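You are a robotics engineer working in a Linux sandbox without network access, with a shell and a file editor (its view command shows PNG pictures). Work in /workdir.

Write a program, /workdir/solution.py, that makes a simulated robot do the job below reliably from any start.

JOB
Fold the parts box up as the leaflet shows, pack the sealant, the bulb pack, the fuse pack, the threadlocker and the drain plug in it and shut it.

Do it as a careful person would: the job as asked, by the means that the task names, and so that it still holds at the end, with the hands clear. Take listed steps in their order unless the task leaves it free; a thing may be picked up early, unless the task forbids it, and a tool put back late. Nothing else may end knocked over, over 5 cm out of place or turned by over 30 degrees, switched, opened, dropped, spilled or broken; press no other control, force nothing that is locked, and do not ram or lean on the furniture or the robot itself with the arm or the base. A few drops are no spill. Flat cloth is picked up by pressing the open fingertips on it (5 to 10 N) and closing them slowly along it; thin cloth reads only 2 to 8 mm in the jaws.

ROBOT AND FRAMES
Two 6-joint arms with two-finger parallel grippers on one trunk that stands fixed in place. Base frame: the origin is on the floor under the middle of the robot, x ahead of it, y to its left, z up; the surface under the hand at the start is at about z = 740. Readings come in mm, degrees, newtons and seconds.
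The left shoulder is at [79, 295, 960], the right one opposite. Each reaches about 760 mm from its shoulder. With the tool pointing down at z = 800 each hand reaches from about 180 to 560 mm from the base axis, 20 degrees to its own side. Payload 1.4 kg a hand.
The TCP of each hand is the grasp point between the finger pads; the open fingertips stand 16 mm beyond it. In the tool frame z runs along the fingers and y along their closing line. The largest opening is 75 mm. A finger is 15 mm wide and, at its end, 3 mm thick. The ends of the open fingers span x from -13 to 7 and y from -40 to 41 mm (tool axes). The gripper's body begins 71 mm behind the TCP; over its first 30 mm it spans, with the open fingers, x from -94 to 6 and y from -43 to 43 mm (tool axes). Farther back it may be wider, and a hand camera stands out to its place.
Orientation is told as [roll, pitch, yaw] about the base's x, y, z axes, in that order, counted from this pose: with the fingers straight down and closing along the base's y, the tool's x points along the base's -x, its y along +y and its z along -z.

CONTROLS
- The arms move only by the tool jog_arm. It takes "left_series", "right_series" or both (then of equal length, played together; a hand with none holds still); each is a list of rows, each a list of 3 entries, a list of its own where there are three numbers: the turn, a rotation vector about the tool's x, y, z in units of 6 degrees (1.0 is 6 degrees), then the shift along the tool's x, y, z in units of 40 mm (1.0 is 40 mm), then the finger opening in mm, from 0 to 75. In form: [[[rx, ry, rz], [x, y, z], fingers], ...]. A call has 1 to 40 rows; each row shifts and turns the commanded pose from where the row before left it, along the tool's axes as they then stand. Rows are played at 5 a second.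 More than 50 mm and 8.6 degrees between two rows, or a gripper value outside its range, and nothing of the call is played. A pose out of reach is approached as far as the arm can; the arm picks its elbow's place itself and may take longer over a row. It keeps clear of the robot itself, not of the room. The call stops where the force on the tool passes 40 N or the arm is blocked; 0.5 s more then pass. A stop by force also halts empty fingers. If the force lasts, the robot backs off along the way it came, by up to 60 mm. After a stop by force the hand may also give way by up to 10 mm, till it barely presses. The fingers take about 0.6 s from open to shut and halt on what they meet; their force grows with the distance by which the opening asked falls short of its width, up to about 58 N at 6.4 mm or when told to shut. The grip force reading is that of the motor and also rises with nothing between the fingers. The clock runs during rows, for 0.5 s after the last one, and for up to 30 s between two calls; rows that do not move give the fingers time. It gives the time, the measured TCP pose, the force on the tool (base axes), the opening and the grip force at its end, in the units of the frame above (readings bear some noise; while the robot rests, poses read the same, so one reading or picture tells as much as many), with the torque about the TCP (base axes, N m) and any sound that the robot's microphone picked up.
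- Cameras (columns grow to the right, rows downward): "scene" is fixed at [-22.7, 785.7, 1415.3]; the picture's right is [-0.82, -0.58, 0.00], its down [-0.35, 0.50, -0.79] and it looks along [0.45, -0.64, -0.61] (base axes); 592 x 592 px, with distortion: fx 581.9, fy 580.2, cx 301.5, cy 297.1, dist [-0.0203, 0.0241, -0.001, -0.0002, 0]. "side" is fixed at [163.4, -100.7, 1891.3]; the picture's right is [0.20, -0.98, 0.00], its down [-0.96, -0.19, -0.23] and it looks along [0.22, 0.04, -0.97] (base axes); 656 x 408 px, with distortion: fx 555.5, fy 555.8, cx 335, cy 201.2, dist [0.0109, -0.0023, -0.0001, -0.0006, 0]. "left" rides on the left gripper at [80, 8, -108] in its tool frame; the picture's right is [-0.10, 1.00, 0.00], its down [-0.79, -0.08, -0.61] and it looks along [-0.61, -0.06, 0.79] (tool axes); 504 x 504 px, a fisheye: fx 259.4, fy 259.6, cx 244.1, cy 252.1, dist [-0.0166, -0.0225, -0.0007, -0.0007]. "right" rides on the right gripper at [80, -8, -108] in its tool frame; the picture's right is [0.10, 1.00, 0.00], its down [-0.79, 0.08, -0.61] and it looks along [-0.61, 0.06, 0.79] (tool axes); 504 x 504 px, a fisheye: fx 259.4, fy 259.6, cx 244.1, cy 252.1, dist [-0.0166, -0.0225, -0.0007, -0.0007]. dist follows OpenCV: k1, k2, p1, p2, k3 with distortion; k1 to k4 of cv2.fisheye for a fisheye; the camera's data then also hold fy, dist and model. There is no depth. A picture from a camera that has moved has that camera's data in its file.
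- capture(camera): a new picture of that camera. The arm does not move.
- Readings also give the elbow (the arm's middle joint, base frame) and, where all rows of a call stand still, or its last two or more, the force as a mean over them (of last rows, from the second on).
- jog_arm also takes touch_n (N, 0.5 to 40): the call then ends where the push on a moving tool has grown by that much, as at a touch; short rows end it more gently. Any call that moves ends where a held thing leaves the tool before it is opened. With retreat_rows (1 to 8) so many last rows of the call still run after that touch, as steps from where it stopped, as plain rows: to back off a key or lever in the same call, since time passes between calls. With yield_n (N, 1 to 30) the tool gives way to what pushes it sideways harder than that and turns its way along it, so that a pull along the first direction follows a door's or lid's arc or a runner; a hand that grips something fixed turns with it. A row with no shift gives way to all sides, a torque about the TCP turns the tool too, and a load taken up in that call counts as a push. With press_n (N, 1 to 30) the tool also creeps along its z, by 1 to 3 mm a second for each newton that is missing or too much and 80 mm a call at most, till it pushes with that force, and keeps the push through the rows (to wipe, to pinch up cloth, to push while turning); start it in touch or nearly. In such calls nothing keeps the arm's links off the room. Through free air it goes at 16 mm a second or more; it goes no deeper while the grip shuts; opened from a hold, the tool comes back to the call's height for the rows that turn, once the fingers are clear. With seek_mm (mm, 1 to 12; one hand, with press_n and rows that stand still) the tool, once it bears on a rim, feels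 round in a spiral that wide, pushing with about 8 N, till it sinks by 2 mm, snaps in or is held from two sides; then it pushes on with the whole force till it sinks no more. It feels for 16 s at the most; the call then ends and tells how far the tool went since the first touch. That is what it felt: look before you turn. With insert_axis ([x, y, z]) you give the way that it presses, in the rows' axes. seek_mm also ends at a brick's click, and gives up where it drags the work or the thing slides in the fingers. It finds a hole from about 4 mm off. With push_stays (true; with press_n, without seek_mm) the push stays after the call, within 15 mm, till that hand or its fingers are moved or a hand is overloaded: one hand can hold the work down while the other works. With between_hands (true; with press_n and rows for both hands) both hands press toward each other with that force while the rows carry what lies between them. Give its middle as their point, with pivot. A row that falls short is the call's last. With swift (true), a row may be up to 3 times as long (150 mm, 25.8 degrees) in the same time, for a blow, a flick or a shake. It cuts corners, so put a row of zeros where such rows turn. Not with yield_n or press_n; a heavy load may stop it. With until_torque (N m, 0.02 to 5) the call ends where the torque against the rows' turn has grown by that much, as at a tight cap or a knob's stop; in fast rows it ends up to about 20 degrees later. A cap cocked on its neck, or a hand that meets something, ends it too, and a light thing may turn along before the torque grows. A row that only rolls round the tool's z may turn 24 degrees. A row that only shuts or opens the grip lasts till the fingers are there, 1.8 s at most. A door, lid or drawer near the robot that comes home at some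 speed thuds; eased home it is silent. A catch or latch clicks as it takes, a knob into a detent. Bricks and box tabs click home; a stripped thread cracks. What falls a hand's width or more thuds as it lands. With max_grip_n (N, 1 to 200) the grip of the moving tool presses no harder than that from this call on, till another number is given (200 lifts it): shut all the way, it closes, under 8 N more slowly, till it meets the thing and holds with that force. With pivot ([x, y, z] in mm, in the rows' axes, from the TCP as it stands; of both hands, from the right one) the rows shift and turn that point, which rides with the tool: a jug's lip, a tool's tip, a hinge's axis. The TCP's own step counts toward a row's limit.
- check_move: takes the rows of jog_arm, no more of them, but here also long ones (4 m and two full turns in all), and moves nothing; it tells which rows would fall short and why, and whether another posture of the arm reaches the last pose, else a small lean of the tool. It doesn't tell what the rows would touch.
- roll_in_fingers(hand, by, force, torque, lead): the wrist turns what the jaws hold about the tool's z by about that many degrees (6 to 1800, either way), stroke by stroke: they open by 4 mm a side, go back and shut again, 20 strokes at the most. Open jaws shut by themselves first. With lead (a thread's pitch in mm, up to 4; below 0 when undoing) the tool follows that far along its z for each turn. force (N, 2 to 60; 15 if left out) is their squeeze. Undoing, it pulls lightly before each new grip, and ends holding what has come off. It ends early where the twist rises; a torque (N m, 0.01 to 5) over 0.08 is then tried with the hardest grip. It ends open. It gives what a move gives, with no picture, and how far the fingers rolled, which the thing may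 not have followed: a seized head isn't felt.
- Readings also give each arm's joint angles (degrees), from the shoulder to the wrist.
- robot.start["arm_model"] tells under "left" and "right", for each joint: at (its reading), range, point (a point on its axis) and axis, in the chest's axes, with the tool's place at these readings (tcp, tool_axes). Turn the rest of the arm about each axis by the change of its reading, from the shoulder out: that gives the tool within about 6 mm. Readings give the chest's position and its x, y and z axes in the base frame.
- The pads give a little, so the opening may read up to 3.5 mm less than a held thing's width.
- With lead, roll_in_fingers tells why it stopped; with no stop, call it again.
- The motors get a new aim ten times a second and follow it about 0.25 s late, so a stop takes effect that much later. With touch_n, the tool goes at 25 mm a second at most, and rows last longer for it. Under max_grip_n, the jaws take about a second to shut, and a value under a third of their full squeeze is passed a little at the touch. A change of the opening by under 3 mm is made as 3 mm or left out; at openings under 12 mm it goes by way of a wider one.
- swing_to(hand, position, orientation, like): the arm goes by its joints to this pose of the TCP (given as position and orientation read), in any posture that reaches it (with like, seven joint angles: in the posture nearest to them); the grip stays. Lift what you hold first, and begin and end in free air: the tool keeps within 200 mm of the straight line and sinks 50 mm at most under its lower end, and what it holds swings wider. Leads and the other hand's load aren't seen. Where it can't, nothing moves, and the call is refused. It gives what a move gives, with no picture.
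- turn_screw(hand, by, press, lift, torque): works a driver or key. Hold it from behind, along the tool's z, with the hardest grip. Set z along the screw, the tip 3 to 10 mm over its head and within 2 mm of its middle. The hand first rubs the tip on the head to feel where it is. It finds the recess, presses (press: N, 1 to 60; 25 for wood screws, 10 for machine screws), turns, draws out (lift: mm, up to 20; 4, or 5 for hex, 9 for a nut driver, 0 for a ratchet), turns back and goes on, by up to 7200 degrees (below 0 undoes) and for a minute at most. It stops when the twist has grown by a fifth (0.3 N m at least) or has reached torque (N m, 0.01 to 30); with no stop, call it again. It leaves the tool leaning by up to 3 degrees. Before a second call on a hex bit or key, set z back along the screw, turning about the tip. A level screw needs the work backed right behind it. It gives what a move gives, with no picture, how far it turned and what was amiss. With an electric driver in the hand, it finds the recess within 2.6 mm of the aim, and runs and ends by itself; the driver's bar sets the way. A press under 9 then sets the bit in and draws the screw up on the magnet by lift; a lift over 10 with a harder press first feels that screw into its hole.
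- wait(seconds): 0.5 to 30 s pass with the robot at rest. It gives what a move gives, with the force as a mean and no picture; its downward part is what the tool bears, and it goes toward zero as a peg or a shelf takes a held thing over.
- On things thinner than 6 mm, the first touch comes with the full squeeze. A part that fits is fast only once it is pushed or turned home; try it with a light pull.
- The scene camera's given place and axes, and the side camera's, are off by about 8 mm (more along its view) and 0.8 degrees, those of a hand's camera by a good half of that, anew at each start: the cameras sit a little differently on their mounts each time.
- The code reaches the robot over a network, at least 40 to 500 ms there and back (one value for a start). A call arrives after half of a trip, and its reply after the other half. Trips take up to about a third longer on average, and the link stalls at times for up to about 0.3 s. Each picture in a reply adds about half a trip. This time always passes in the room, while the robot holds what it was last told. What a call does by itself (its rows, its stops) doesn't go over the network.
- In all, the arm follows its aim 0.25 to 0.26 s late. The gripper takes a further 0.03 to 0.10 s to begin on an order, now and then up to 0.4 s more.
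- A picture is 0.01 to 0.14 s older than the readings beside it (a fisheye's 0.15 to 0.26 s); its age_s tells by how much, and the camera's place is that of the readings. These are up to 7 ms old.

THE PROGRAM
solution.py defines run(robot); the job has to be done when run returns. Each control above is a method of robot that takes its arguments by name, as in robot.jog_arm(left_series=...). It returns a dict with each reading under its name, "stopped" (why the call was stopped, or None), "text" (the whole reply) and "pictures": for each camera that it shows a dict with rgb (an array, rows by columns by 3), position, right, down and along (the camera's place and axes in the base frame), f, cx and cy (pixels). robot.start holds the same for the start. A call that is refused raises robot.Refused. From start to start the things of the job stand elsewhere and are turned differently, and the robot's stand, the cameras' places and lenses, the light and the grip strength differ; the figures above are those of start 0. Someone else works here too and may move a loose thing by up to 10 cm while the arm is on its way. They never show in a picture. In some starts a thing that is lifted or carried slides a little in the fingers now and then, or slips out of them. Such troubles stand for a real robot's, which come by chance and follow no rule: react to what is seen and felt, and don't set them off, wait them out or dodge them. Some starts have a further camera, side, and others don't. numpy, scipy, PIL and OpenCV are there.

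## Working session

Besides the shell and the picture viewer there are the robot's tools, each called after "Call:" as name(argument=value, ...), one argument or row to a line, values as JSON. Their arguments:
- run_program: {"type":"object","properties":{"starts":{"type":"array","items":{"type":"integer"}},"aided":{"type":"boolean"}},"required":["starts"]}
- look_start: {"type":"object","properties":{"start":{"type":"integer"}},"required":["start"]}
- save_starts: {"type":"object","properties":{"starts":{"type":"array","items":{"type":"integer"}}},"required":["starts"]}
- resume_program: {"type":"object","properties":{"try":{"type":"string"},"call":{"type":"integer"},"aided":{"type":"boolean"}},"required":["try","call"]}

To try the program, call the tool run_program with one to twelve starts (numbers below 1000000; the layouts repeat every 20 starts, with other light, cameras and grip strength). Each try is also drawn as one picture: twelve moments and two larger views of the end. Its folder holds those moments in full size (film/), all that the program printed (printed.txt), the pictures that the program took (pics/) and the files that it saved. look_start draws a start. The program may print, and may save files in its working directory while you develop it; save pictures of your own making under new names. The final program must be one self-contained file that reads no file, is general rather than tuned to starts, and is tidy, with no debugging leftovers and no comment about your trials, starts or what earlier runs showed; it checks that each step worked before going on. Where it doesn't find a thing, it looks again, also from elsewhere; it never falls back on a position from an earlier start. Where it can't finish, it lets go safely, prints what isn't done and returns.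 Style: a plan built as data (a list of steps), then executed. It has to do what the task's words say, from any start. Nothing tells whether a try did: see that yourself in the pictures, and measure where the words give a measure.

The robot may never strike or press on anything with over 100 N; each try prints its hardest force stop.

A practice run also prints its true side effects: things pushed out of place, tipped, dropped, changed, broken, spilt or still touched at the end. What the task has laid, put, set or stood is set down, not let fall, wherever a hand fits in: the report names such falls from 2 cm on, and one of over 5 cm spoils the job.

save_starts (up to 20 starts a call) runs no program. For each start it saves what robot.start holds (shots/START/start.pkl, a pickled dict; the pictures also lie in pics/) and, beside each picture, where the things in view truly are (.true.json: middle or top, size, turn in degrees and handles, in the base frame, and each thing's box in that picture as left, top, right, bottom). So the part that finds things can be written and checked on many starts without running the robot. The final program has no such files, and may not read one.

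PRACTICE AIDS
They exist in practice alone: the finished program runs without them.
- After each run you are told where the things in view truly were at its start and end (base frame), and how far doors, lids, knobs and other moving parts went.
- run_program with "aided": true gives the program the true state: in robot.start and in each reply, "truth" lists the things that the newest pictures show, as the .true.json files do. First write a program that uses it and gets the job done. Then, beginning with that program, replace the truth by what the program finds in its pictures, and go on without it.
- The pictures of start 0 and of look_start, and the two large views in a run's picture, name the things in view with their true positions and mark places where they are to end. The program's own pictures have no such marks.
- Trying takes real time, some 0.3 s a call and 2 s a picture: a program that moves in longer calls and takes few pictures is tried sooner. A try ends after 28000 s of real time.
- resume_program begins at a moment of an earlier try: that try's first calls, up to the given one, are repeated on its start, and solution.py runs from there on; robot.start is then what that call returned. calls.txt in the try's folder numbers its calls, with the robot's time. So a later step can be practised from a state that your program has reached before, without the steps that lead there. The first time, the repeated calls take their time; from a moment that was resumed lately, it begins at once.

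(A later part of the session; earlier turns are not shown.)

```bash
cd /workdir && grep -n "CHEST_PLATE" -B3 -A45 src/p1_geometry.py | sed -n 1,110p
```

```text
127-JOINT_RANGE = np.array([[-148, 173], [-88, 118], [2, 175], [-88, 88], [2, 178], [-118, 118.0]])
128-UPPER_ARM, FOREARM, ELBOW_BEND, WRIST, HAND, HAND_OFFSET = 264.0, 252.24, 13.76, 74.0, 166.3, 44.0
129-JOINT_STIFFNESS = vec(80, 80, 80, 12, 12, 10)       # N m per radian
130:CHEST_PLATE = (vec(-200, -430, 800), vec(150, 430, 850))
131-
132-
133-def arm_chain(side, q):
134-    """The tool's pose, the joints' places from the shoulder out, and the wrist link's axes."""
135-    swing = rz(-side * q[0])
136-    shoulder = vec(60, 300 * side, 960) + 20 * swing[:, 0]
137-    elbow = shoulder + UPPER_ARM * (swing @ ry(q[1]))[:, 2]
138-    wrist = elbow + FOREARM * (swing @ ry(q[1] + q[2] - ELBOW_BEND))[:, 2]
139-    link = swing @ ry(q[1] + q[2] + q[3])
140-    cuff = wrist + WRIST * link[:, 2]
141-    R = link @ rx(-side * (q[4] - 90)) @ rz(-side * q[5])
142-    return frame(R, cuff + R @ vec(HAND_OFFSET, 0, HAND)), (shoulder, elbow, wrist, cuff), link
143-
144-
145-def forward(side, q):
146-    return arm_chain(side, q)[0]
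147-
148-
149-def joints_for(side, T):
150-    """The joint angles for a tool pose, and how far they stay from their ends (below 0: too far)."""
151-    R = T[:3, :3]
152-    cuff = T[:3, 3] - R @ vec(HAND_OFFSET, 0, HAND) - vec(60, 300 * side, 960)
153-    swing = math.degrees(math.atan2(cuff[1], cuff[0]))
154-    local = rz(-swing) @ R
155-    aside = math.degrees(math.asin(min(1.0, max(-1.0, local[1, 2]))))
156-    pitch = math.degrees(math.atan2(local[0, 2], local[2, 2])) % 360
157-    rest = (ry(pitch) @ rx(-aside)).T @ local
158-    c, s = cos_sin(pitch)
159-    out, up = math.hypot(cuff[0], cuff[1]) - 20 - WRIST * s, cuff[2] - WRIST * c
160-    bend = (out * out + up * up - UPPER_ARM ** 2 - FOREARM ** 2) / (2 * UPPER_ARM * FOREARM)
161-    bend = math.acos(min(1.0, max(-1.0, bend)))
162-    lift = math.degrees(math.atan2(out, up)
163-                        - math.atan2(FOREARM * math.sin(bend), UPPER_ARM + FOREARM * math.cos(bend)))
164-    elbow = math.degrees(bend) + ELBOW_BEND
165-    q = vec(-side * swing, lift, elbow, pitch - lift - elbow, 90 + side * aside, -side * heading(rest))
166-    stretch = math.degrees(bend) - 15 - max(0.0, math.hypot(out, up) - UPPER_ARM - FOREARM)
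167-    return q, min((q - JOINT_RANGE[:, 0]).min(), (JOINT_RANGE[:, 1] - q).min(), stretch)
168-
169-
170-def jacobian(side, q, at):
171-    """How the tool's point `at` moves with each joint, in metres per radian."""
172-    here = apply(forward(side, q), at)
173-    moved = [apply(forward(side, q + 1e-3 * step), at) for step in np.eye(6)]
174-    return (np.array(moved) - here).T / (1000 * math.radians(1e-3))
175-
```

```bash
cd /workdir && cat runs/076_start7/notes.txt | head -20; cat dev/lg.py; cat dev/lib.py | head -80
```

```text
[0] @0 t0 look round
  ! While trying to look round: the flat parts box is not to be seen.
  FAILED
[0] @64 t183 look round
  ! While trying to look round: the flat parts box is not to be seen.
  FAILED
[0] @126 t364 look round
  ! While trying to look round: the flat parts box is not to be seen.
  FAILED
[0] @188 t543 look round
  ! While trying to look round: the flat parts box is not to be seen.
  FAILED
"""lg.py run lo hi : jog calls;  lg.py run lo hi pics [W]: pictures with fitted edges"""
from dj import *
from vt import draw,sheet
def load2(run):
    d=sorted(glob.glob('/workdir/runs/'+run) or glob.glob('/workdir/runs/'+run+'*'))[-1];base,log=pickle.load(open(d+'/log2.pkl','rb'));return {base+i:e for i,e in enumerate(log) if i}
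def arms_of(k,r=None):
    out={}
    for h,x in k['extra']['arms'].items():
        a=Arm.__new__(Arm);a.name=h;a.side=SIDE[h];a.__dict__.update(x);a.load=NO_BALLS;a.usual=joints_for(a.side,frame(FINGERS_DOWN,(345,295*a.side,935)))[0];a.set_errors(x['errors']);out[h]=a
        if r and h+'_position' in r: a.note(r)
    return out
def view_at(e):
    n,k,r=e;A=arms_of(k);a=A[k['camera']];p=dict(r['pictures'][a.name]);p['rgb']=cv2.imdecode(p['rgb'],1)
    a.read=joints_for(a.side,camera_pose(p)@inverse(a.told_camera))[0]
    return view_of(Shot(a,p,{x:(x.read,x.width) for x in A.values()}))
def truth_box(e):
    T=Box(e[1]['extra']['box'].pose,dict(e[1]['extra']['box'].angles));T.angles.update(truth_into(T,e[2].get('truth',[])));return T
if __name__=='__main__':
    L=load2(sys.argv[1]);lo,hi=int(sys.argv[2]),int(sys.argv[3]);ims=[]
    for i in range(lo,hi+1):
        if i not in L: continue
        n,k,r=L[i]
        if len(sys.argv)>4:
            if n=='capture' and k['camera'] in SIDE:
                W=int(sys.argv[5]) if len(sys.argv)>5 else 400;v=view_at(L[i])
                if sys.argv[4]=='raw':
                    m=cv2.resize(v.lens['rgb'][::-1,::-1,::-1],(W,W),interpolation=cv2.INTER_CUBIC).copy();cv2.putText(m,str(i),(5,18),0,.6,(0,255,255),2);ims.append(m)
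                else: ims.append(draw(v,k.get('after') or k['extra']['box'],W,str(i)))
        elif n=='jog_arm':
            A=arms_of(k,r);B=inverse(k['extra']['box'].pose)
            for h,a in A.items():
                if h+'_series' in k:
                    T=B@a.pose;f=apply(T,[fingertip(1,a.width),fingertip(-1,a.width)]);m=apply(T,fingertip())-apply(B@a.aim,fingertip())
                    print(i,k['at'],h[0],len(k[h+'_series']),np.round(f[0],1),np.round(f[1],1),'miss',r1(m),'F',r1(B[:3,:3]@a.force),'w',a.width,r[h+'_finger_force'],(r['stopped'] or '')[:60],[str(v)[:90] for q,v in r.items() if 'reach' in q] or '',r.get('heard',''))
        elif n=='capture':
            T=Box(k['extra']['box'].pose);g=truth_into(T,r.get('truth',[]));print(i,'cap',k['camera'][0],'true',r1(T.pose[:2,3]),r1(heading(T.pose)),'est',np.round(k.get('after',k['extra']['box']).pose[:3,3],1),{short(n):r1(v) for n,v in g.items() if abs(v)>2})
    if ims: sheet(ims,min(len(ims),1600//ims[0].shape[0]))
import sys,pickle,json,os
sys.path.insert(0,'/workdir/dev')
import mk
open('/tmp/all_%d.py'%os.getpid(),'w').write(mk.source())
exec(compile(mk.source(),'/tmp/all_%d.py'%os.getpid(),'exec'))
np.set_printoptions(precision=1,suppress=True,linewidth=200)
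TN={'left side':'near side','right side':'far side','left front ear':'near front ear','right front ear':'far front ear','left back ear':'near back ear','right back ear':'far back ear','left lid wing':'near wing','right lid wing':'far wing','lid flap':'flap'}
def short(n): return {'far wing':'FWi','near wing':'NWi'}.get(n) or (''.join(w[0] for w in n.split()).upper() if ' ' in n else n)
CAL0={'left':(vec(0.09,0.68,-0.27,0.5,0.47,-3.48),vec(0.79,-2.75,-4.99,-0.04,-0.21,0.06)),
      'right':(vec(0.49,-0.1,0.82,-1.41,1.29,2.83),vec(2.04,3.91,1.78,0.05,0.04,0.1))}
class Tap:
    """logs every call"""
    def __init__(s,r): s.r=r;s.start=r.start;s.Refused=r.Refused;s.log=[('start',None,r.start)];s.extra=None
    def __getattr__(s,n):
        def f(**k):
            r=getattr(s.r,n)(**k);s.log.append((n,dict(k,extra=s.extra() if s.extra else None),r))
            if r.get('heard'): print('   SOUND',len(s.log)-1,r['heard'])
            return r
        return f
    def save(s):
        if not isinstance(s.r,Fake): pickle.dump(s.log,open('log.pkl','wb'))
def truth_into(box,truth,pose=True):
    got={}
    for t in truth:
        if t['name']=='parts box' and pose:
            box.pose=frame(rz(t['yaw']),[*t['centre'][:2],740])
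            if abs(t['yaw'])>90: box.pose=box.pose@np.diag([-1.,1,1,1])
        if 'now' in t:
            n=t['name'][10:];n=TN.get(n,n)
            if box.mirrored: n=n.replace('near','@').replace('far','near').replace('@','far')
            got[n]=t['now']
    w=got.pop('wall top',None)
    if 'inner wall' in got: got['inner wall']+=w if w is not None else np.interp(got['inner wall'],(20,77,88),(0,12,88))
    return got
class Fake:
    fake=True
    class Refused(Exception): pass
    def __init__(s,i):
        s.start=pickle.load(open(f'/workdir/shots/{i}/start.pkl','rb'));s.T={h:read_pose(s.start,h) for h in SIDE};s.g={h:75 for h in SIDE};s.t=0
    def rep(s):
        r={'stopped':None,'text':'','clock':s.t,'pictures':s.start['pictures'],'truth':[]}
        for h in SIDE: r.update({h+'_position':s.T[h][:3,3],h+'_orientation':Rotation.from_matrix(s.T[h][:3,:3]@FINGERS_DOWN).as_euler('xyz',degrees=True),h+'_contact_force':[0,0,0],h+'_grip_width':s.g[h],h+'_finger_force':0})
        return r
    def jog_arm(s,**k):
        for h in SIDE:
            for t,p,g in k.get(h+'_series',[]): s.T[h]=s.T[h]@frame(turn(np.array(t)*6),np.array(p)*40);s.g[h]=g
        s.t+=.9+.2*len(k.get('left_series') or k['right_series'])
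        return s.rep()
    def capture(s,camera): return s.rep()
    def wait(s,seconds): return s.rep()
def checked(bench):
    """offline: wanted poses stand for the true ones; prints tight places"""
    H=bench.hands;mv=H.move;import traceback
    def move(paths,*a,**k):
        for arm,ways in paths.items():
            o=H.other(arm);ob=arm_balls(o.side,joints_for(o.side,o.aim)[0],o.opening);A=arm.aim;g=arm.opening;worst={}
            for w in ways:
                g=g if w.opening is None else w.opening
                for T in between(A,w.pose,steps_between(A,w.pose,20,8),w.at):
                    q,m=joints_for(arm.side,T);b=arm_balls(arm.side,q,g);body=b[FINGER_BALL_COUNT:]
                    for key,v,lim in (('arm',gap_to_balls(b,ob),18),('plate',arm.room_at_chest(q),12),('table',(body[:,2]-body[:,3]).min()-740,12),('box',bench.box.gap(body[:20]),6),('stand',bench.gap_to_fixtures(b),8),('joint',m,4)):
                        if v<lim and v<worst.get(key,(99,))[0]: worst[key]=(round(v),q.round().astype(int).tolist() if key=='joint' else '')
                A=w.pose
            if worst:
                fr=[f for f in traceback.extract_stack() if f.name not in('move','travel','<module>','f','track','approach')][-1]
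                print('  tight',arm.name,fr.name,fr.lineno,worst)
        mv(paths,*a,**k)
        for arm in H.arms.values(): arm.read=joints_for(arm.side,arm.aim)[0]-arm.offsets
    H.move=move
```

```bash
cd /workdir && sed -n 1,260p src/p3_vision.py
```

```text
# ---------------------------------------------------------------- pictures

def camera_pose(picture):
    axes = np.array([picture["right"], picture["down"], picture["along"]], float).T
    return frame(Rotation.from_matrix(axes).as_matrix(), picture["position"])


def unit(vectors):
    return vectors / (np.linalg.norm(vectors, axis=-1, keepdims=True) + 1e-9)


def small_move(values, centre=np.zeros(3)):
    """A shift and a turn about `centre`, from six numbers."""
    R = turn(values[3:])
    return frame(R, centre - R @ centre + values[:3])


class View:
    """A picture, where it was taken from, and the balls of the robot that stand in its way."""

    def __init__(self, picture, pose, balls):
        self.lens, self.pose, self.eye = picture, pose, pose[:3, 3]
        self.balls = balls[np.linalg.norm(balls[:, :3] - self.eye, axis=1) > balls[:, 3] + 22]
        rgb = cv2.GaussianBlur(picture["rgb"].astype(np.float32), (0, 0), 0.6) + 8
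        red, green, blue = np.log(rgb).transpose(2, 0, 1)
        self.light, self.warm, self.green = np.log(rgb.mean(axis=2)), red - blue, green - (red + blue) / 2

    def pixels(self, points):
        x, y, z = np.moveaxis(apply(inverse(self.pose), points), -1, 0)
        k = self.lens["dist"]
        if self.lens["model"] == "fisheye":
            radius = np.hypot(x, y) + 1e-9
            angle = np.minimum(1.5, np.arctan2(radius, z))
            scale = angle * np.polyval([*k[3::-1], 1], angle ** 2) / radius
            u, v = x * scale, y * scale
        else:
            x, y = np.clip([x, y] / np.maximum(z, 1), -2, 2)
            square = x * x + y * y
            scale = np.polyval([k[4], k[1], k[0], 1], square)
            u = x * scale + 2 * k[2] * x * y + k[3] * (square + 2 * x * x)
            v = y * scale + 2 * k[3] * x * y + k[2] * (square + 2 * y * y)
        return np.stack([self.lens["f"] * u + self.lens["cx"], self.lens["fy"] * v + self.lens["cy"]], axis=-1)

    def shows(self, points):
        """Which of the points (n, 3) lie in the picture and are not hidden by the robot."""
        pixels, sight = self.pixels(points), points - self.eye
        far = np.linalg.norm(sight, axis=1)
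        shown = ((pixels > 3) & (pixels < vec(*self.light.shape[::-1]) - 4)).all(axis=1)
        shown &= sight @ self.pose[:3, 2] > 0.47 * far
        sight = sight / far[:, None]
        for *centre, radius in self.balls:
            along = sight @ (centre - self.eye)
            shown &= (along < 0) | (along > far + radius) | (norm(centre - self.eye) ** 2 - along ** 2 > (radius + 3) ** 2)
        for low, high in [CHEST_PLATE]:
            first, last = np.sort([(low - self.eye) / (sight + 1e-9), (high - self.eye) / (sight + 1e-9)], axis=0)
            shown &= np.maximum(0, first.max(axis=1)) > np.minimum(far, last.min(axis=1))
        return shown

    @staticmethod
    def values(image, pixels):
        flat = pixels.reshape(len(pixels), -1, 2).astype(np.float32)
        return cv2.remap(image, flat, None, cv2.INTER_LINEAR, borderMode=cv2.BORDER_REPLICATE).reshape(pixels.shape[:-1])


# ---------------------------------------------------------------- finding the box by its edges

# How an edge shows: card against grey, a dashed cut, card against card, the dark line of a flat crease.
OUTLINE, FLUTES, SHADE, CREASE = range(4)
PANEL_NAMES = list(PANELS)
Edges = namedtuple("Edges", "panel point along outward kind")


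def rim_pieces(length=9.0):
    """Short pieces of every panel's rim: the panel, the panel joined on there or -1, the middle, the way out."""
    pieces = []
    for index, (name, panel) in enumerate(PANELS.items()):
        kin = [other for other in PANELS if other == panel.parent or PANELS[other].parent == name]
        for a, b in zip(panel.outline, np.roll(panel.outline, -1, axis=0)):
            count, out = int(norm(b - a) / length), unit(vec(b[1] - a[1], a[0] - b[0]))
            out = -out if inside_outline(((a + b) / 2 + 0.5 * out)[None], panel.outline)[0] else out
            for point in (a + (b - a) * (k + 0.5) / count for k in range(count)):
                joined = [other for other in kin if inside_outline((point + out)[None], PANELS[other].outline)[0]]
                pieces.append((index, PANEL_NAMES.index(joined[0]) if joined else -1, *point, CARD / 2, *out, 0))
    pieces = np.array(pieces)
    return pieces[:, 0].astype(int), pieces[:, 1].astype(int), pieces[:, 2:5], pieces[:, 5:]


RIM_PANEL, RIM_JOINED, RIM_POINT, RIM_OUT = rim_pieces()


def placed(frames, panel, points, share=1.0):
    """Points (share 1) or directions (share 0) of panels, in the base frame."""
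    return np.einsum("nij,nj->ni", frames[panel, :3, :3], points) + share * frames[panel, :3, 3]


def first_panel(frames, eye, points, skip=-1):
    """The first panel on the line of sight through each point, or -1, and how far beyond the point it lies."""
    far = np.linalg.norm(points - eye, axis=1)
    found, beyond = np.full(len(points), -1), np.full(len(points), np.inf)
    for index, panel in enumerate(PANELS.values()):
        start = apply(inverse(frames[index]), eye)
        sight = (points - eye) @ frames[index, :3, :3]
        share = (CARD / 2 - start[2]) / (sight[:, 2] + 1e-9)
        hit = start[:2] + share[:, None] * sight[:, :2]
        near = (hit > panel.outline.min(axis=0)).all(axis=1) & (hit < panel.outline.max(axis=0)).all(axis=1)
        near = np.flatnonzero(near & (share > 0) & ((share - 1) * far < beyond) & (index != skip))
        near = near[inside_outline(hit[near], panel.outline)]
        found[near], beyond[near] = index, (share[near] - 1) * far[near]
    return found, beyond


def visible_edges(frames, view):
    """The pieces of rim that the view should show, with the way to the outside of each in the picture."""
    panel, joined, middle, out = RIM_PANEL, RIM_JOINED, RIM_POINT, RIM_OUT
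    along = np.cross(Z, out)
    sight = view.eye - placed(frames, panel, middle)
    far = np.linalg.norm(sight, axis=1)
    facing, above = ((sight * placed(frames, panel, axis, 0)).sum(axis=1) / far for axis in (out, 0 * out + Z))
    face = np.where((facing > 0) == (above > 0), -1, 1)[:, None] * Z
    rim = middle + face * CARD / 2
    across = unit(np.cross(sight, placed(frames, panel, along, 0)))
    across *= np.sign((across * placed(frames, panel, out + face, 0)).sum(axis=1))[:, None]
    points = placed(frames, panel, rim)
    beside, depth = first_panel(frames, view.eye, points + 3.5 * across, panel)
    clear = view.shows(points) & view.shows(points + 4 * across) & (apply(inverse(frames[0]), points)[:, 2] > -6)
    clear &= (first_panel(frames, view.eye, points - 2 * across, panel)[1] > -3) & (depth > -3)
    flat = (joined > panel) & ((frames[panel, :3, 2] * frames[joined, :3, 2]).sum(axis=1) > 0.9)
    kinds = {OUTLINE: beside < 0,
             FLUTES: (joined < 0) & (abs(out[:, 0]) > 0.7) & (facing > 0.45) & (far < 1.7 * view.lens["f"]),
             SHADE: (beside >= 0) & (beside != joined) & (depth > 8) & ((facing < 0.2) | (abs(out[:, 0]) < 0.7)),
             CREASE: flat & (above > 0.5) & (far < 1.2 * view.lens["f"])}
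    picks = [np.flatnonzero(clear & kinds[kind]) for kind in kinds]
    kind, pick = np.repeat(list(kinds), list(map(len, picks))), np.concatenate(picks)
    outward = unit(view.pixels(points[pick] + across[pick]) - view.pixels(points[pick]))
    point = np.choose(kind[:, None], [rim[pick], middle[pick], rim[pick], middle[pick] + Z * CARD / 2])
    return Edges(panel[pick], point, along[pick], outward, kind)


def edge_strength(frames, view, edges, reach):
    """How much the picture looks like each edge, from 0 to 1, at steps of half a pixel across it."""
    centres, along = placed(frames, edges.panel, edges.point), placed(frames, edges.panel, edges.along, 0)
    line = view.pixels(centres[:, None] + np.linspace(-3.6, 3.6, 5)[:, None] * along[:, None])
    offsets = np.arange(-2 * reach - 8, 2 * reach + 9) / 2
    pixels = line[:, :, None] + offsets[:, None] * edges.outward[:, None, None]
    warm, light = view.values(view.warm, pixels).mean(axis=1), view.values(view.light, pixels)
    shade, dashes = light.mean(axis=1), light.std(axis=1)

    def at(profile, *steps):
        return np.mean([np.roll(profile, -step, axis=1)[:, 8:-8] for step in steps], axis=0)

    strength = np.choose(edges.kind[:, None], [
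        (at(warm, -3) - at(warm, 3)) / 0.3, (at(dashes, -1, 0, 1) - 0.02) / 0.1,
        abs(at(shade, -3) - at(shade, 3)) / 0.4, (at(shade, -8, 8) - at(shade, -1, 1)) / 0.12])
    return offsets[8:-8], np.tanh(np.maximum(0, strength))


def edge_score(box, view, reach=2):
    """How many pieces of rim the picture bears out, less a toll for each that it should show."""
    frames = box.frames()
    edges = visible_edges(frames, view)
    if not len(edges.kind):
        return 0.0
    return float((edge_strength(frames, view, edges, reach)[1].max(axis=1) - 0.3).sum())


Fit = namedtuple("Fit", "box doubt scatter found share")


def fit_box(box, view, leeway, reaches=(14, 9, 6, 4, 3)):
    """Moves the box and its creases until its edges lie on those in the picture.

    `leeway` tells how far each of the six pose numbers ("pose") and each named crease may be off. The fit
    holds the moved box, each crease's remaining doubt, the pose's covariance, the count of edges found
    and their share of those sought.
    """
    names = [name for name in leeway if name != "pose"]
    spread = vec(*leeway["pose"], *(leeway[name] for name in names))
    centre = box.pose[:3, 3]

    def moved(values):
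        changes = {name: box.angles[name] + change for name, change in zip(names, values[6:])}
        return Box(small_move(values[:6], centre) @ box.pose, box.angles | changes)

    values = np.zeros(len(spread))
    for reach in reaches:
        frames = moved(values).frames()
        edges = visible_edges(frames, view)
        if (edges.kind < SHADE).sum() < 10:
            return Fit(box, dict(zip(names, spread[6:])), np.diag(spread[:6] ** 2), 0, 0.0)
        offsets, strength = edge_strength(frames, view, edges, reach)
        here = view.pixels(placed(frames, edges.panel, edges.point))
        slopes = np.array([((view.pixels(placed(moved(values + 0.1 * step).frames(), edges.panel, edges.point)) - here)
                            * edges.outward).sum(axis=1) / 0.1 for step in np.eye(len(values))]).T
        inner = strength[:, 1:-1]
        peaks = np.where((inner >= strength[:, :-2]) & (inner > strength[:, 2:]) & (inner > 0.25), inner, 0)
        change, rows = np.zeros(len(values)), np.arange(len(peaks))
        for width in np.geomspace(reach, max(0.7, reach / 5), 8):
            off = offsets[1:-1] - (slopes @ change)[:, None]
            best = (peaks ** 2 / (1 + (off / width) ** 2)).argmax(axis=1)
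            miss = off[rows, best]
            weight = peaks[rows, best] ** 2 / (1 + (miss / width) ** 2) ** 2 * np.where(edges.kind < SHADE, 1, 0.4)
            weight /= max(1.5, width) ** 2
            normal = slopes.T @ (slopes * weight[:, None]) + np.diag(spread ** -2.0)
            change += np.linalg.solve(normal, slopes.T @ (weight * miss) - (values + change) / spread ** 2)
        values += change
    found = (peaks[rows, best] > 0) & (abs(miss) < 1.6)
    scatter = np.linalg.inv(normal)
    doubt = dict(zip(names, np.sqrt(np.diag(scatter))[6:]))
    return Fit(moved(values), doubt, scatter[:6, :6], int(found.sum()), float(found[edges.kind < SHADE].mean()))


def search_crease(box, view, name, low, high):
    """The angle of one crease that the picture bears out best."""
    angles = np.arange(low, high + 1, 2.5)
    scores = [edge_score(Box(box.pose, box.angles | {name: angle}), view) for angle in angles]
    return float(angles[np.argmax(scores)])


def fit_creases(box, view, state):
    """Fits the box to a view. `state` has, for each crease that has changed, its angle or the bounds of that."""
    box = Box(box.pose, box.angles | {name: np.mean(angles) for name, angles in state.items()})
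    sought = [name for name in state if np.ndim(state[name])]
    leeway = {name: 3 for name in box.loose_creases() if name not in state} | dict.fromkeys(sought, 15)
    leeway["pose"] = (12, 12, 1.5, 0.4, 0.4, 2.5)
    box = fit_box(box, view, leeway).box
    for name in sought * min(2, len(sought)):
        box.angles[name] = search_crease(box, view, name, *state[name])
    return fit_box(box, view, leeway, (5, 4, 3))


# ---------------------------------------------------------------- the table seen from above

Ground = namedtuple("Ground", "shown light warm green")


class Grid:
    """Points of the table at even steps, from `low` to `high`."""

    def __init__(self, low, high, step):
        self.step = step
        x, y = np.meshgrid(*(np.arange(a, b, step) for a, b in zip(low, high)), indexing="ij")
        self.points = np.dstack([x, y, np.full(x.shape, TABLE)])

    def laid(self, view, height=0.0):
        """The view laid onto the grid, at that height over the table."""
        points = self.points + height * Z
        shown = view.shows(points.reshape(-1, 3)).reshape(points.shape[:2]) & (unit(points - view.eye)[..., 2] < -0.25)
        pixels = view.pixels(points)
        return Ground(shown, *(view.values(image, pixels) for image in (view.light, view.warm, view.green)))

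    def ground(self, view, height=0.0):
        """The same, with the bare table's shade and colour taken out."""
        shown, *layers = self.laid(view, height)
        return Ground(shown, *(layer - bare for layer, bare in zip(layers, table_colour(view))))

    def stamp(self, shapes, half):
        """A picture of convex shapes (points from the middle, and a value), each drawn over those before."""
        count = int(half / self.step)
        picture = np.zeros((2 * count + 1, 2 * count + 1), np.float32)
        for points, value in shapes:
```

```bash
cd /workdir && sed -n 260,440p src/p3_vision.py
```

```text
        for points, value in shapes:
            corners = np.int32(16 * (points[:, 1::-1] / self.step + count))
            cv2.fillConvexPoly(picture, cv2.convexHull(corners), value, shift=4)
        return picture

    def best_match(self, pose, yaws, score_of):
        """Turns and shifts a pose to where `score_of` (a turned pose, to a score for each grid point) is highest."""
        best = -np.inf, pose
        for yaw in yaws:
            turned = about(pose[:3, 3], Z, yaw) @ pose
            score = score_of(turned)
            if score.max() > best[0]:
                best = score.max(), frame(turned[:3, :3], self.points[np.unravel_index(score.argmax(), score.shape)])
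        return best


WHOLE_TABLE = Grid((120, -690), (840, 690), 3.0)
FAR_TABLE = Grid((170, -690), (840, 690), 3.0)
SURE_TABLE = Grid((300, -520), (700, 520), 12.0)


def table_colour(view):
    shown, *layers = SURE_TABLE.laid(view)
    if shown.sum() < 20:
        return 0, 0, 0
    warm, far = abs(layers[1]), np.linalg.norm(SURE_TABLE.points - view.eye, axis=2)
    grey = shown & (warm <= np.percentile(warm[shown], 15) + 0.08)
    return [np.median(layer[grey & (far <= np.median(far[grey]))]) for layer in layers]


def matched(evidence, stamp):
    return cv2.filter2D(np.float32(evidence), -1, np.float32(stamp), borderType=cv2.BORDER_CONSTANT)


def shadow_of(points, view):
    """Where the lines of sight through the points meet the table."""
    sight = points - view.eye
    return view.eye + sight * ((TABLE - view.eye[2]) / np.minimum(sight[:, 2:], -20))


def corners_of(low, high):
    return np.array([[x, y, z] for x in (low[0], high[0]) for y in (low[1], high[1]) for z in (low[2], high[2])], float)


def search_box(box, views, yaws):
    """The place on the table where the box's outline best covers what has the card's colour in the views."""
    grounds = [WHOLE_TABLE.ground(view) for view in views]
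    cards = [np.where((g.warm > 0.25) & (g.warm < 1.0) & (abs(g.green) < 0.2), 1, -1) * g.shown for g in grounds]

    def score_of(pose):
        panels = [apply(T, np.pad(panel.outline, ((0, 0), (0, 1))))
                  for panel, T in zip(PANELS.values(), Box(pose, box.angles).frames())]
        stamps = [WHOLE_TABLE.stamp([(shadow_of(points, view) - pose[:3, 3], 1) for points in panels], 375) for view in views]
        return sum(map(matched, cards, stamps))

    return Box(WHOLE_TABLE.best_match(box.pose, yaws, score_of)[1], box.angles)


def middle_of(grounds, layer):
    """The median of one layer over the views that show each point."""
    stack = np.ma.array([layer(ground) for ground in grounds], mask=[~ground.shown for ground in grounds])
    return np.ma.median(stack, axis=0).filled(0)


def outlined(pose, near, far, half):
    return apply(pose, corners_of((near, -half, 0), (far, half, 0)))


STAND_HALF, STAND_LEAN, STAND_LENGTH = 212.0, 26.0, 305.0


def find_stand(views):
    """The middle of the front edge of the leaflet's white stand, or None."""
    grounds = [WHOLE_TABLE.ground(view) for view in views]
    pale = np.clip(middle_of(grounds, lambda g: np.where(g.warm < 0.25, g.light + g.warm, 0)), -0.1, 0.3)

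    def score_of(pose):
        shapes = [(outlined(pose, -12, 18, STAND_HALF + 25), -1), (outlined(pose, 1.5, 18, STAND_HALF), 1)]
        stamp = WHOLE_TABLE.stamp(shapes, 250)
        score = matched(pale, np.where(stamp > 0, 1 / (stamp > 0).sum(), stamp / (stamp < 0).sum()))
        return score * (WHOLE_TABLE.points[..., 0] > 400)

    score, pose = WHOLE_TABLE.best_match(np.eye(4), np.arange(-35, 36, 1.0), score_of)
    return pose if score > 0.09 else None


def find_table_edge(views):
    """The x of the table's near edge, where the warmer floor begins; 0 if it does not show."""
    grid = Grid((147, -500), (348, 500), 3.0)
    warm = middle_of([grid.ground(view) for view in views], lambda g: g.warm)
    step = np.median(warm[:-2] - warm[2:], axis=1)
    return grid.points[step.argmax() + 1, 0, 0] if step.max() > 0.02 else 0.0


# ---------------------------------------------------------------- the things to pack

# `hue` is the main colour as (warm, green). Each shape has its corners and what it shows of that hue
# and of brightness, from -1 to 1. `grip` is where along its length the thing is taken.
Kind = namedtuple("Kind", "length width height hue shapes grip")


def slab(near, far, half, low, high):
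    return corners_of((near, -half, low), (far, half, high))


def drum(radius, low, high):
    return np.array([[*(radius * vec(*cos_sin(angle))), z] for angle in range(0, 360, 30) for z in (low, high)])


def carton(length, width, height, hue, band):
    """A carton whose top has a band across one end and a bar code in a corner of the other."""
    x, y = length / 2, width / 2
    return Kind(length, width, height, hue, [
        (slab(-x - 7, x + 7, y + 7, 0, height), -1, 0), (slab(-x, x, y, 0, height), 0.4, 0),
        (slab(-x, -0.4 * x, y, height, height), -0.5, band), (slab(-0.4 * x, x, y, height, height), 1, 0),
        (corners_of((0.5 * x, -0.78 * y, height), (0.9 * x, -0.14 * y, height)), -2, 0)], 0)


KINDS = {
    "sealant": carton(105, 30, 22, (0.95, 0.36), -0.6),
    "bulb pack": carton(70, 36, 23, (-0.94, -0.06), 1),
    "fuse pack": carton(60, 40, 18, (-0.19, 0.64), 1),
    "threadlocker": Kind(83, 32, 20, (0.94, -0.44), [
        (slab(-48, 16, 23, 2, 18), -1, 0), (slab(9, 38, 4.5, 8, 14), -0.5, 1.5), (slab(-41, 9, 15, 4, 17), 1, 0),
        (slab(-34, 0, 10, 20, 20), -0.3, 0.5)], -16),
    "drain plug": Kind(20, 20, 23, (0.4, -0.08), [
        (drum(17, 0, 20), -0.3, 0), (drum(10, 0, 9), 0, -0.5), (drum(10.5, 10.5, 11.5), 1.5, 0), (drum(6.5, 12, 23), -0.3, 0),
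        (drum(6.5, 23, 23), -0.3, 0.7)], 0)}


def hue_share(kind, ground):
    """How much of the thing's own colour each point of the ground has, from 0 to 1."""
    warm, green = np.array(kind.hue) / norm(kind.hue) ** 2
    along, across = ground.warm * warm + ground.green * green, ground.warm * green - ground.green * warm
    return np.clip(1.8 * (along - 2.5 * abs(across)), 0, 1)


def fit_thing(kind, views, near, yaw=None):
    """How well the thing fits near that point (and heading, if one is given), from 0 to 1, and its pose there."""
    views = sorted((view for view in views if view.shows(near[None])[0]), key=lambda view: norm(view.eye - near))[:3]
    if not views:
        return 0.0, None
    half = kind.length / 2 + 60
    grid = Grid(near[:2] - half - 25, near[:2] + half + 25, 1.0 if kind.length < 30 else 1.5)
    grounds = [grid.ground(view) for view in views]
    layers = [(g.shown * (2 * hue_share(kind, g) - 1), g.shown * np.clip(g.light / 0.3, -1, 1)) for g in grounds]
    close = np.linalg.norm(grid.points[..., :2] - near[:2], axis=2) < 14 + kind.length / 5 * (yaw is None)

    def score_of(pose):
        score, best, bare = 0, 0, 0
        for view, (hue, light) in zip(views, layers):
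            cast = [(shadow_of(apply(pose, corners), view) - pose[:3, 3], *rest) for corners, *rest in kind.shapes]
            hues, lights = (grid.stamp([(shape[0], shape[k]) for shape in cast], half) for k in (1, 2))
            score += matched(hue, hues) + matched(light, lights)
            best, bare = best + abs(hues).sum() + abs(lights).sum(), bare - hues.sum()
        return (score - bare) / (best - bare) * close

    pose = frame(rz(yaw or 0), (*near[:2], TABLE))
    if kind.length > kind.width and yaw is None:
        pose = grid.best_match(pose, range(0, 360, 15), score_of)[1]
    return grid.best_match(pose, range(-10, 11, 2) if kind.length > kind.width else [0], score_of)


def search_thing(kind, views, grid, taken=(), tries=5):
    """The best fit of a thing among the spots of the grid that have its colour and none of it round them."""
    share = middle_of([grid.ground(view, 0.55 * kind.height) for view in views], lambda g: hue_share(kind, g))
    outer = kind.length / 2 + 14
    stamp = grid.stamp([(drum(outer + 12, 0, 0), -1), (drum(outer, 0, 0), 0), (drum(0.6 * kind.width, 0, 0), 1)], outer + 15)
    score = matched(share, np.where(stamp > 0, 1 / (stamp > 0).sum(), 3 * stamp / (stamp < 0).sum()))
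    for middle, radius in taken:
        score[np.linalg.norm(grid.points - middle, axis=2) < radius] = 0
    best = 0.0, None
    for _ in range(tries):
        if score.max() < 0.02 or best[0] > 0.55:
            break
        spot = grid.points[np.unravel_index(score.argmax(), score.shape)]
        score[np.linalg.norm(grid.points - spot, axis=2) < outer] = 0
        best = max(best, fit_thing(kind, views, spot + Z * kind.height / 2), key=lambda fit: fit[0])
    return best
```

```bash
cd /workdir/dev && cat > sv1.py <<'EOF'
"""sv1.py RUN : replays the survey offline"""
from lg import *
def shots_of(run,count=20):
    L=load2(run);caps=[i for i in sorted(L) if L[i][0]=='capture'][:count]
    A=arms_of(L[caps[0]][1]);shots=[]
    for a in A.values(): a.set_errors(np.zeros(15))
    for i in caps:
        n,k,r=L[i];B=arms_of(k);a=A[k['camera']];p=dict(r['pictures'][a.name]);p['rgb']=cv2.imdecode(p['rgb'],1)
        post={A[h]:(B[h].read,B[h].width) for h in A};post[a]=(joints_for(a.side,camera_pose(p)@inverse(a.told_camera))[0],post[a][1])
        shots.append(Shot(a,p,post))
    T=Box(frame());
    for i in caps: truth_into(T,L[i][2].get('truth',[]))
    return A,shots,T
if __name__=='__main__':
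    A,shots,T=shots_of(sys.argv[1])
    t=time.time();box=search_box(Box(frame(None,(0,0,TABLE))),high_views(shots),range(0,360,4));print(time.time()-t)
    print('true',T.pose[:2,3],heading(T.pose),'found',box.pose[:2,3],heading(box.pose))
    box.pose=box.pose@np.diag([np.sign(box.pose[0,0]),1,1,1])
    for s in shots:
        f=fit_box(box,view_of(s),{'pose':(25,25,20,3,3,5)},(40,28,18,12,8,5,3));print(s.arm.name[0],f.found,round(f.share,2),end='; ')
    ok=calibrate(list(A.values()),shots,box);print(len(ok),box.pose[:2,3],heading(box.pose))
    sheet([draw(view_of(s),box,320,str(i)) for i,s in enumerate(shots)],5)
EOF
python sv1.py 076_start7
```

```text
10.888137102127075
true [304.  31.] 29.999999999999996 found [219. 147.] -144.00000000000003
r 27 0.6; r 53 0.44; r 45 0.42; r 54 0.46; r 41 0.4; r 83 0.45; r 78 0.6; r 56 0.46; r 87 0.47; r 49 0.48; l 22 0.52; l 63 0.5; l 41 0.44; l 56 0.44; l 47 0.56; l 61 0.53; l 62 0.57; l 40 0.4; l 40 0.44; l 49 0.58; 0 [219. 147.] 35.999999999999986
```

View /workdir/v/m.png

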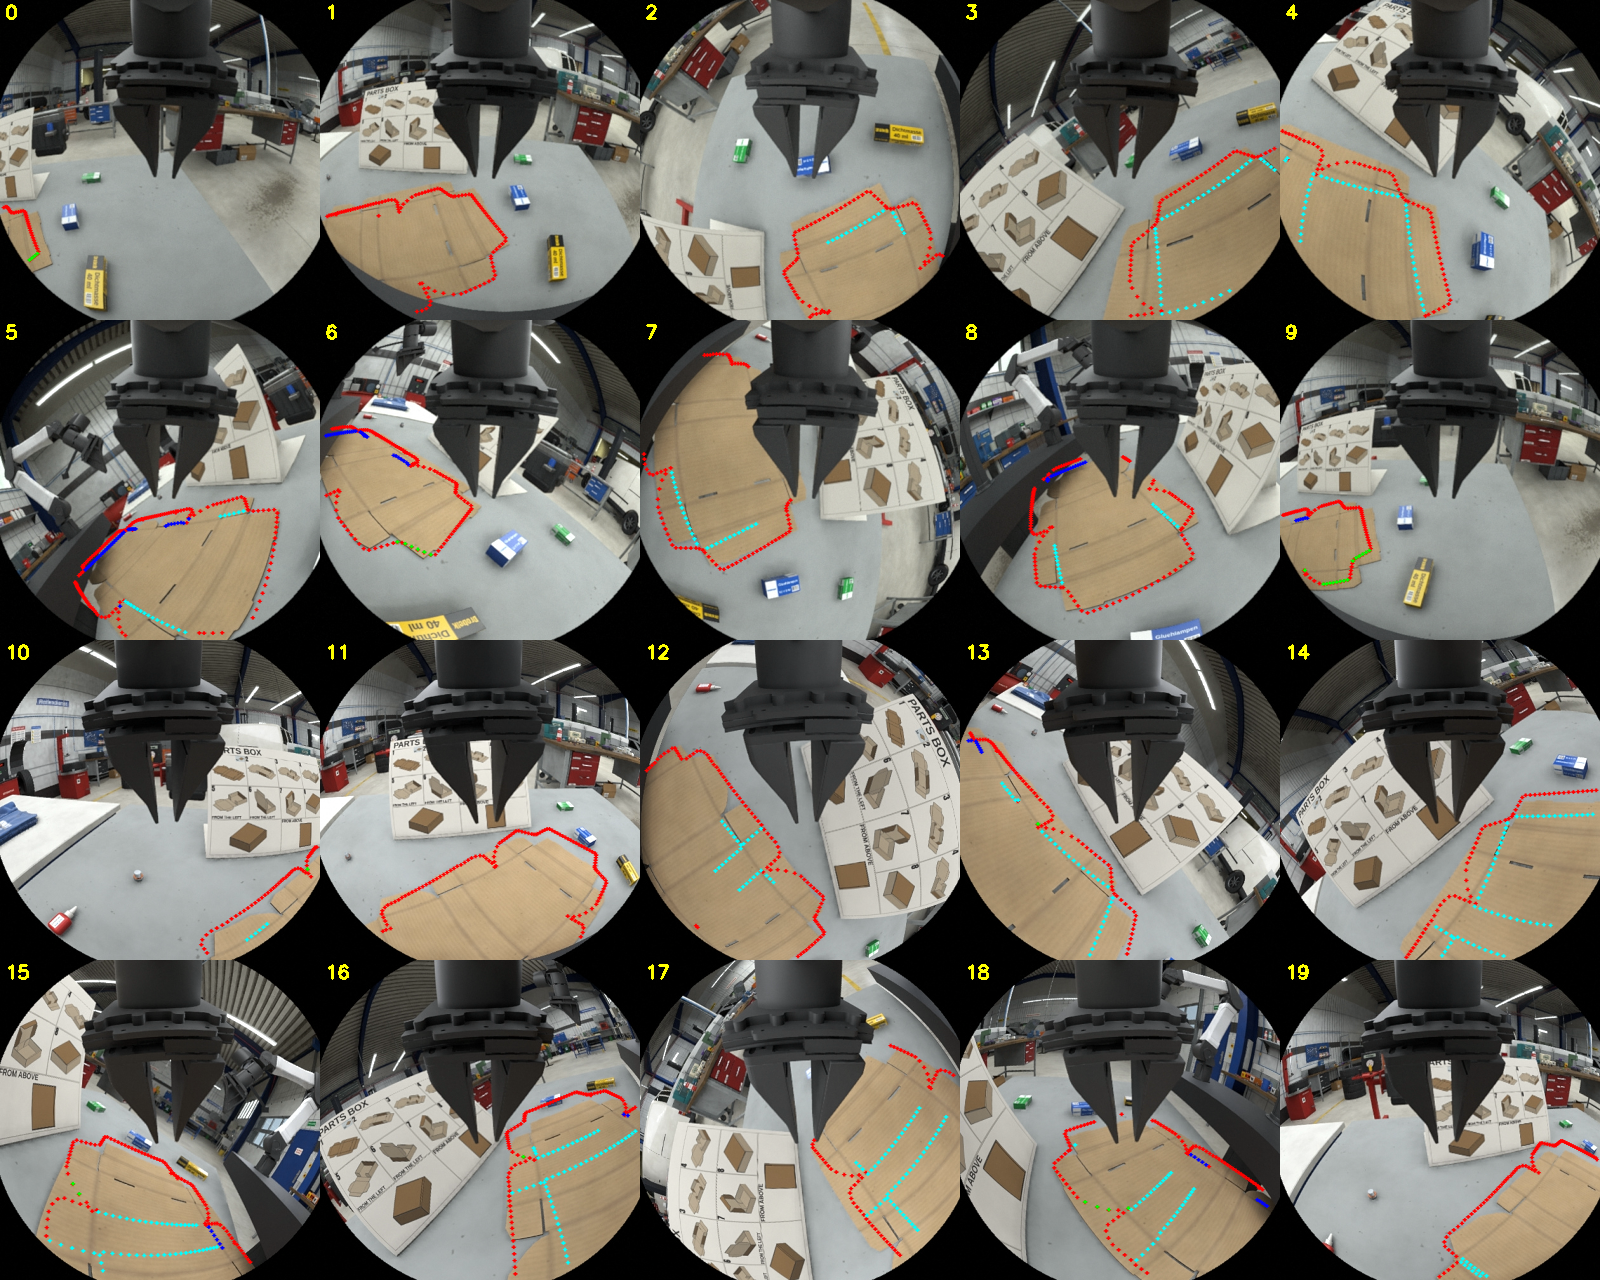

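```bash
cd /workdir/dev && cat ed.py && python - <<'EOF'
from ed import *
sub('p45','SHOT_SPREAD = vec(0.8, 0.8, 0.8, 0.25, 0.25, 0.25)\n','''SHOT_SPREAD = vec(0.8, 0.8, 0.8, 0.25, 0.25, 0.25)
# How far the box's six pose numbers may be off, and how many pixels away its edges are sought in each round.
ROUGH, FINE = ((25, 25, 20, 3, 3, 5), (40, 28, 18, 12, 8, 5, 3)), ((12, 12, 12, 2, 2, 2), (12, 8, 5, 3))
''')
sub('p45','def calibrate(arms','''def find_blank(shots):
    """Roughly where the flat blank lies. Its two ends look much alike from afar, so the edges decide between them."""
    boxes = [search_box(Box(frame(None, (0, 0, TABLE))), high_views(shots), range(yaw - 90, yaw + 90, 4)) for yaw in (0, 180)]
    box = max(boxes, key=lambda box: sum(sighting(shot, box, *ROUGH) is not None for shot in shots))
    return Box(box.pose @ np.diag([np.sign(box.pose[0, 0]), 1, 1, 1]))


def calibrate(arms''')
sub('p45','''    for leeway, reaches in (((25, 25, 20, 3, 3, 5), (40, 28, 18, 12, 8, 5, 3)), ((12, 12, 12, 2, 2, 2), (12, 8, 5, 3))):
        sightings = list(filter(None, (sighting(shot, box, leeway, reaches) for shot in shots)))''','''    for care in (ROUGH, FINE):
        sightings = list(filter(None, (sighting(shot, box, *care) for shot in shots)))''')
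sub('p5','''            box = search_box(Box(frame(None, (0, 0, TABLE))), high_views(shots), range(0, 360, 4))
            box.pose = box.pose @ np.diag([np.sign(box.pose[0, 0]), 1, 1, 1])
''','''            box = find_blank(shots)
''')
EOF
cat > sv2.py <<'EOF'
from sv1 import *
for run in sys.argv[1:]:
    A,shots,T=shots_of(run);t=time.time();box=find_blank(shots);t=time.time()-t
    ok=calibrate(list(A.values()),shots,box);print(run,r1(t),len(ok),box.pose[:2,3]-T.pose[:2,3],round(wrapped(heading(box.pose)-heading(T.pose),360),1),box.mirrored==T.mirrored)
EOF
python sv2.py 076_start7 076_start18 076_start17
```

```text
import glob
def sub(part,a,b,n=1):
    p=glob.glob(f'/workdir/src/{part}_*.py')[0] if not part.startswith('/') else part;s=open(p).read()
    assert s.count(a)>=1,(part,a[:60]);assert n is None or s.count(a)==n,(part,s.count(a),a[:60])
    open(p,'w').write(s.replace(a,b))
def cut(part,a,z,b):
    """replaces from a up to (not including) z"""
    p=glob.glob(f'/workdir/src/{part}_*.py')[0] if not part.startswith('/') else part;s=open(p).read()
    i=s.index(a);j=s.index(z,i+1);open(p,'w').write(s[:i]+b+s[j:])
076_start7 21 20 [-0.1 -0.5] 0.4 True
076_start18 21 20 [-0.2 -0.5] -0.3 True
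076_start17 20 20 [-0.5  0.1] -0.4 True
```

```bash
cd /workdir/dev && cat ../runs/076_start17/notes.txt | cut -c1-260 | head -40; echo; cat ../runs/076_start9/notes.txt | cut -c1-260 | head -30
```

```text
[0] @0 t0 look round
  stand [516, -9] edge 0.0 station [336, -38] {'seal': [352, -337], 'bulb': [534, -304], 'fuse': [355, -487], 'thre': [522, 309], 'drai': [370, 315]}
[1] @42 t107 make room and bring the blank near [294, -48] -8
  #45 seal 0.73 at [348, -338] e[-5, -2] -0
  #61 seal 0.74 at [353, -388] e[-3, -3] -0
  #64 drai 0.76 at [454, 344] e[-2, 0] 0
  #66 drai 0.66 at [456, 346] e[0, 2] 0
  #82 drai 0.80 at [456, 417] e[-1, 2] 0
  #84 thre 0.64 at [521, 306] e[0, -1] -2
  #100 thre 0.69 at [559, 432] e[1, 1] -3
  #103 bulb 0.81 at [532, -303] e[-2, 0] 1
  #119 bulb 0.49 at [533, -386] e[0, -3] -1
  #126 ok 82/0.97 e [-3, 2]
  #133 ok 94/0.96 e [-3, 2]
[2] @133 t313 lift the inner wall [338, -36] 0
  ! While trying to lift the inner wall: a move was cut short: row 6 (row 6: the arm would meet the robot's body; short by 22.0 mm and 3.0 degrees).
  #143 ok 126/0.98 IW-0(0)~3
  #145 ok 183/1.00 e [-2, 4] IW1(0)~5
  FAILED
[2] @145 t341 lift the inner wall [339, -34] 0
  ! While trying to lift the inner wall: a move was cut short: row 6 (row 6: the arm would meet the robot's body; short by 17.0 mm and 3.0 degrees).
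  #155 ok 124/0.98 IW-0(0)~3
  #157 ok 184/1.00 e [-2, 3] IW1(0)~6
  FAILED
[2] @157 t362 lift the inner wall [339, -35] 0
  ! While trying to lift the inner wall: a move was cut short: row 6 (row 6: the arm would meet the robot's body; short by 20.0 mm and 3.0 degrees).
  #167 ok 123/0.98 IW0(0)~3
  #169 ok 183/0.99 e [-2, 3] IW2(0)~6
  FAILED
[2] @169 t382 lift the inner wall [339, -35] 0
  ! While trying to lift the inner wall: a move was cut short: row 5 (row 5: the arm would meet the robot's body; short by 4.0 mm and 1.0 degrees).
  #179 ok 125/0.98 IW0(0)~3
  #181 ok 187/1.00 e [-2, 3] IW2(0)~6
  FAILED

[0] @0 t0 look round
  stand [558, 9] edge 0.0 station [346, -38] {'seal': [316, -409], 'bulb': [434, -322], 'fuse': [448, -466], 'thre': [210, 304], 'drai': [529, 420]}
[1] @42 t100 make room and bring the blank near [295, -103] -15
  #45 bulb 0.82 at [434, -324] e[0, 0] 0
  #61 bulb 0.49 at [441, -387] e[-1, -3] 0
  #64 thre 0.40 at [206, 303] e[-4, 1] 1
  ! While trying to make room and bring the blank near: a move was cut short: row 2 (row 2: the arm would meet the robot's body; short by 7.0 mm and 1.0 degrees).
  FAILED
[1] @69 t172 make room and bring the blank near [295, -103] -15
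  ! While trying to make room and bring the blank near: a move was cut short: row 21 (row 21: the arm would meet the robot's body; short by 2.0 mm and 3.0 degrees).
  FAILED
[1] @73 t183 make room and bring the blank near [295, -103] -15
  ! While trying to make room and bring the blank near: a move was cut short: row 1 (row 1: the arm would meet the robot's body; short by 7.0 mm and 5.0 degrees).
  FAILED
[1] @77 t189 make room and bring the blank near [295, -103] -15
  ! While trying to make room and bring the blank near: a move was cut short: row 1 (row 1: the arm would meet the robot's body; short by 7.0 mm and 5.0 degrees).
  FAILED
```

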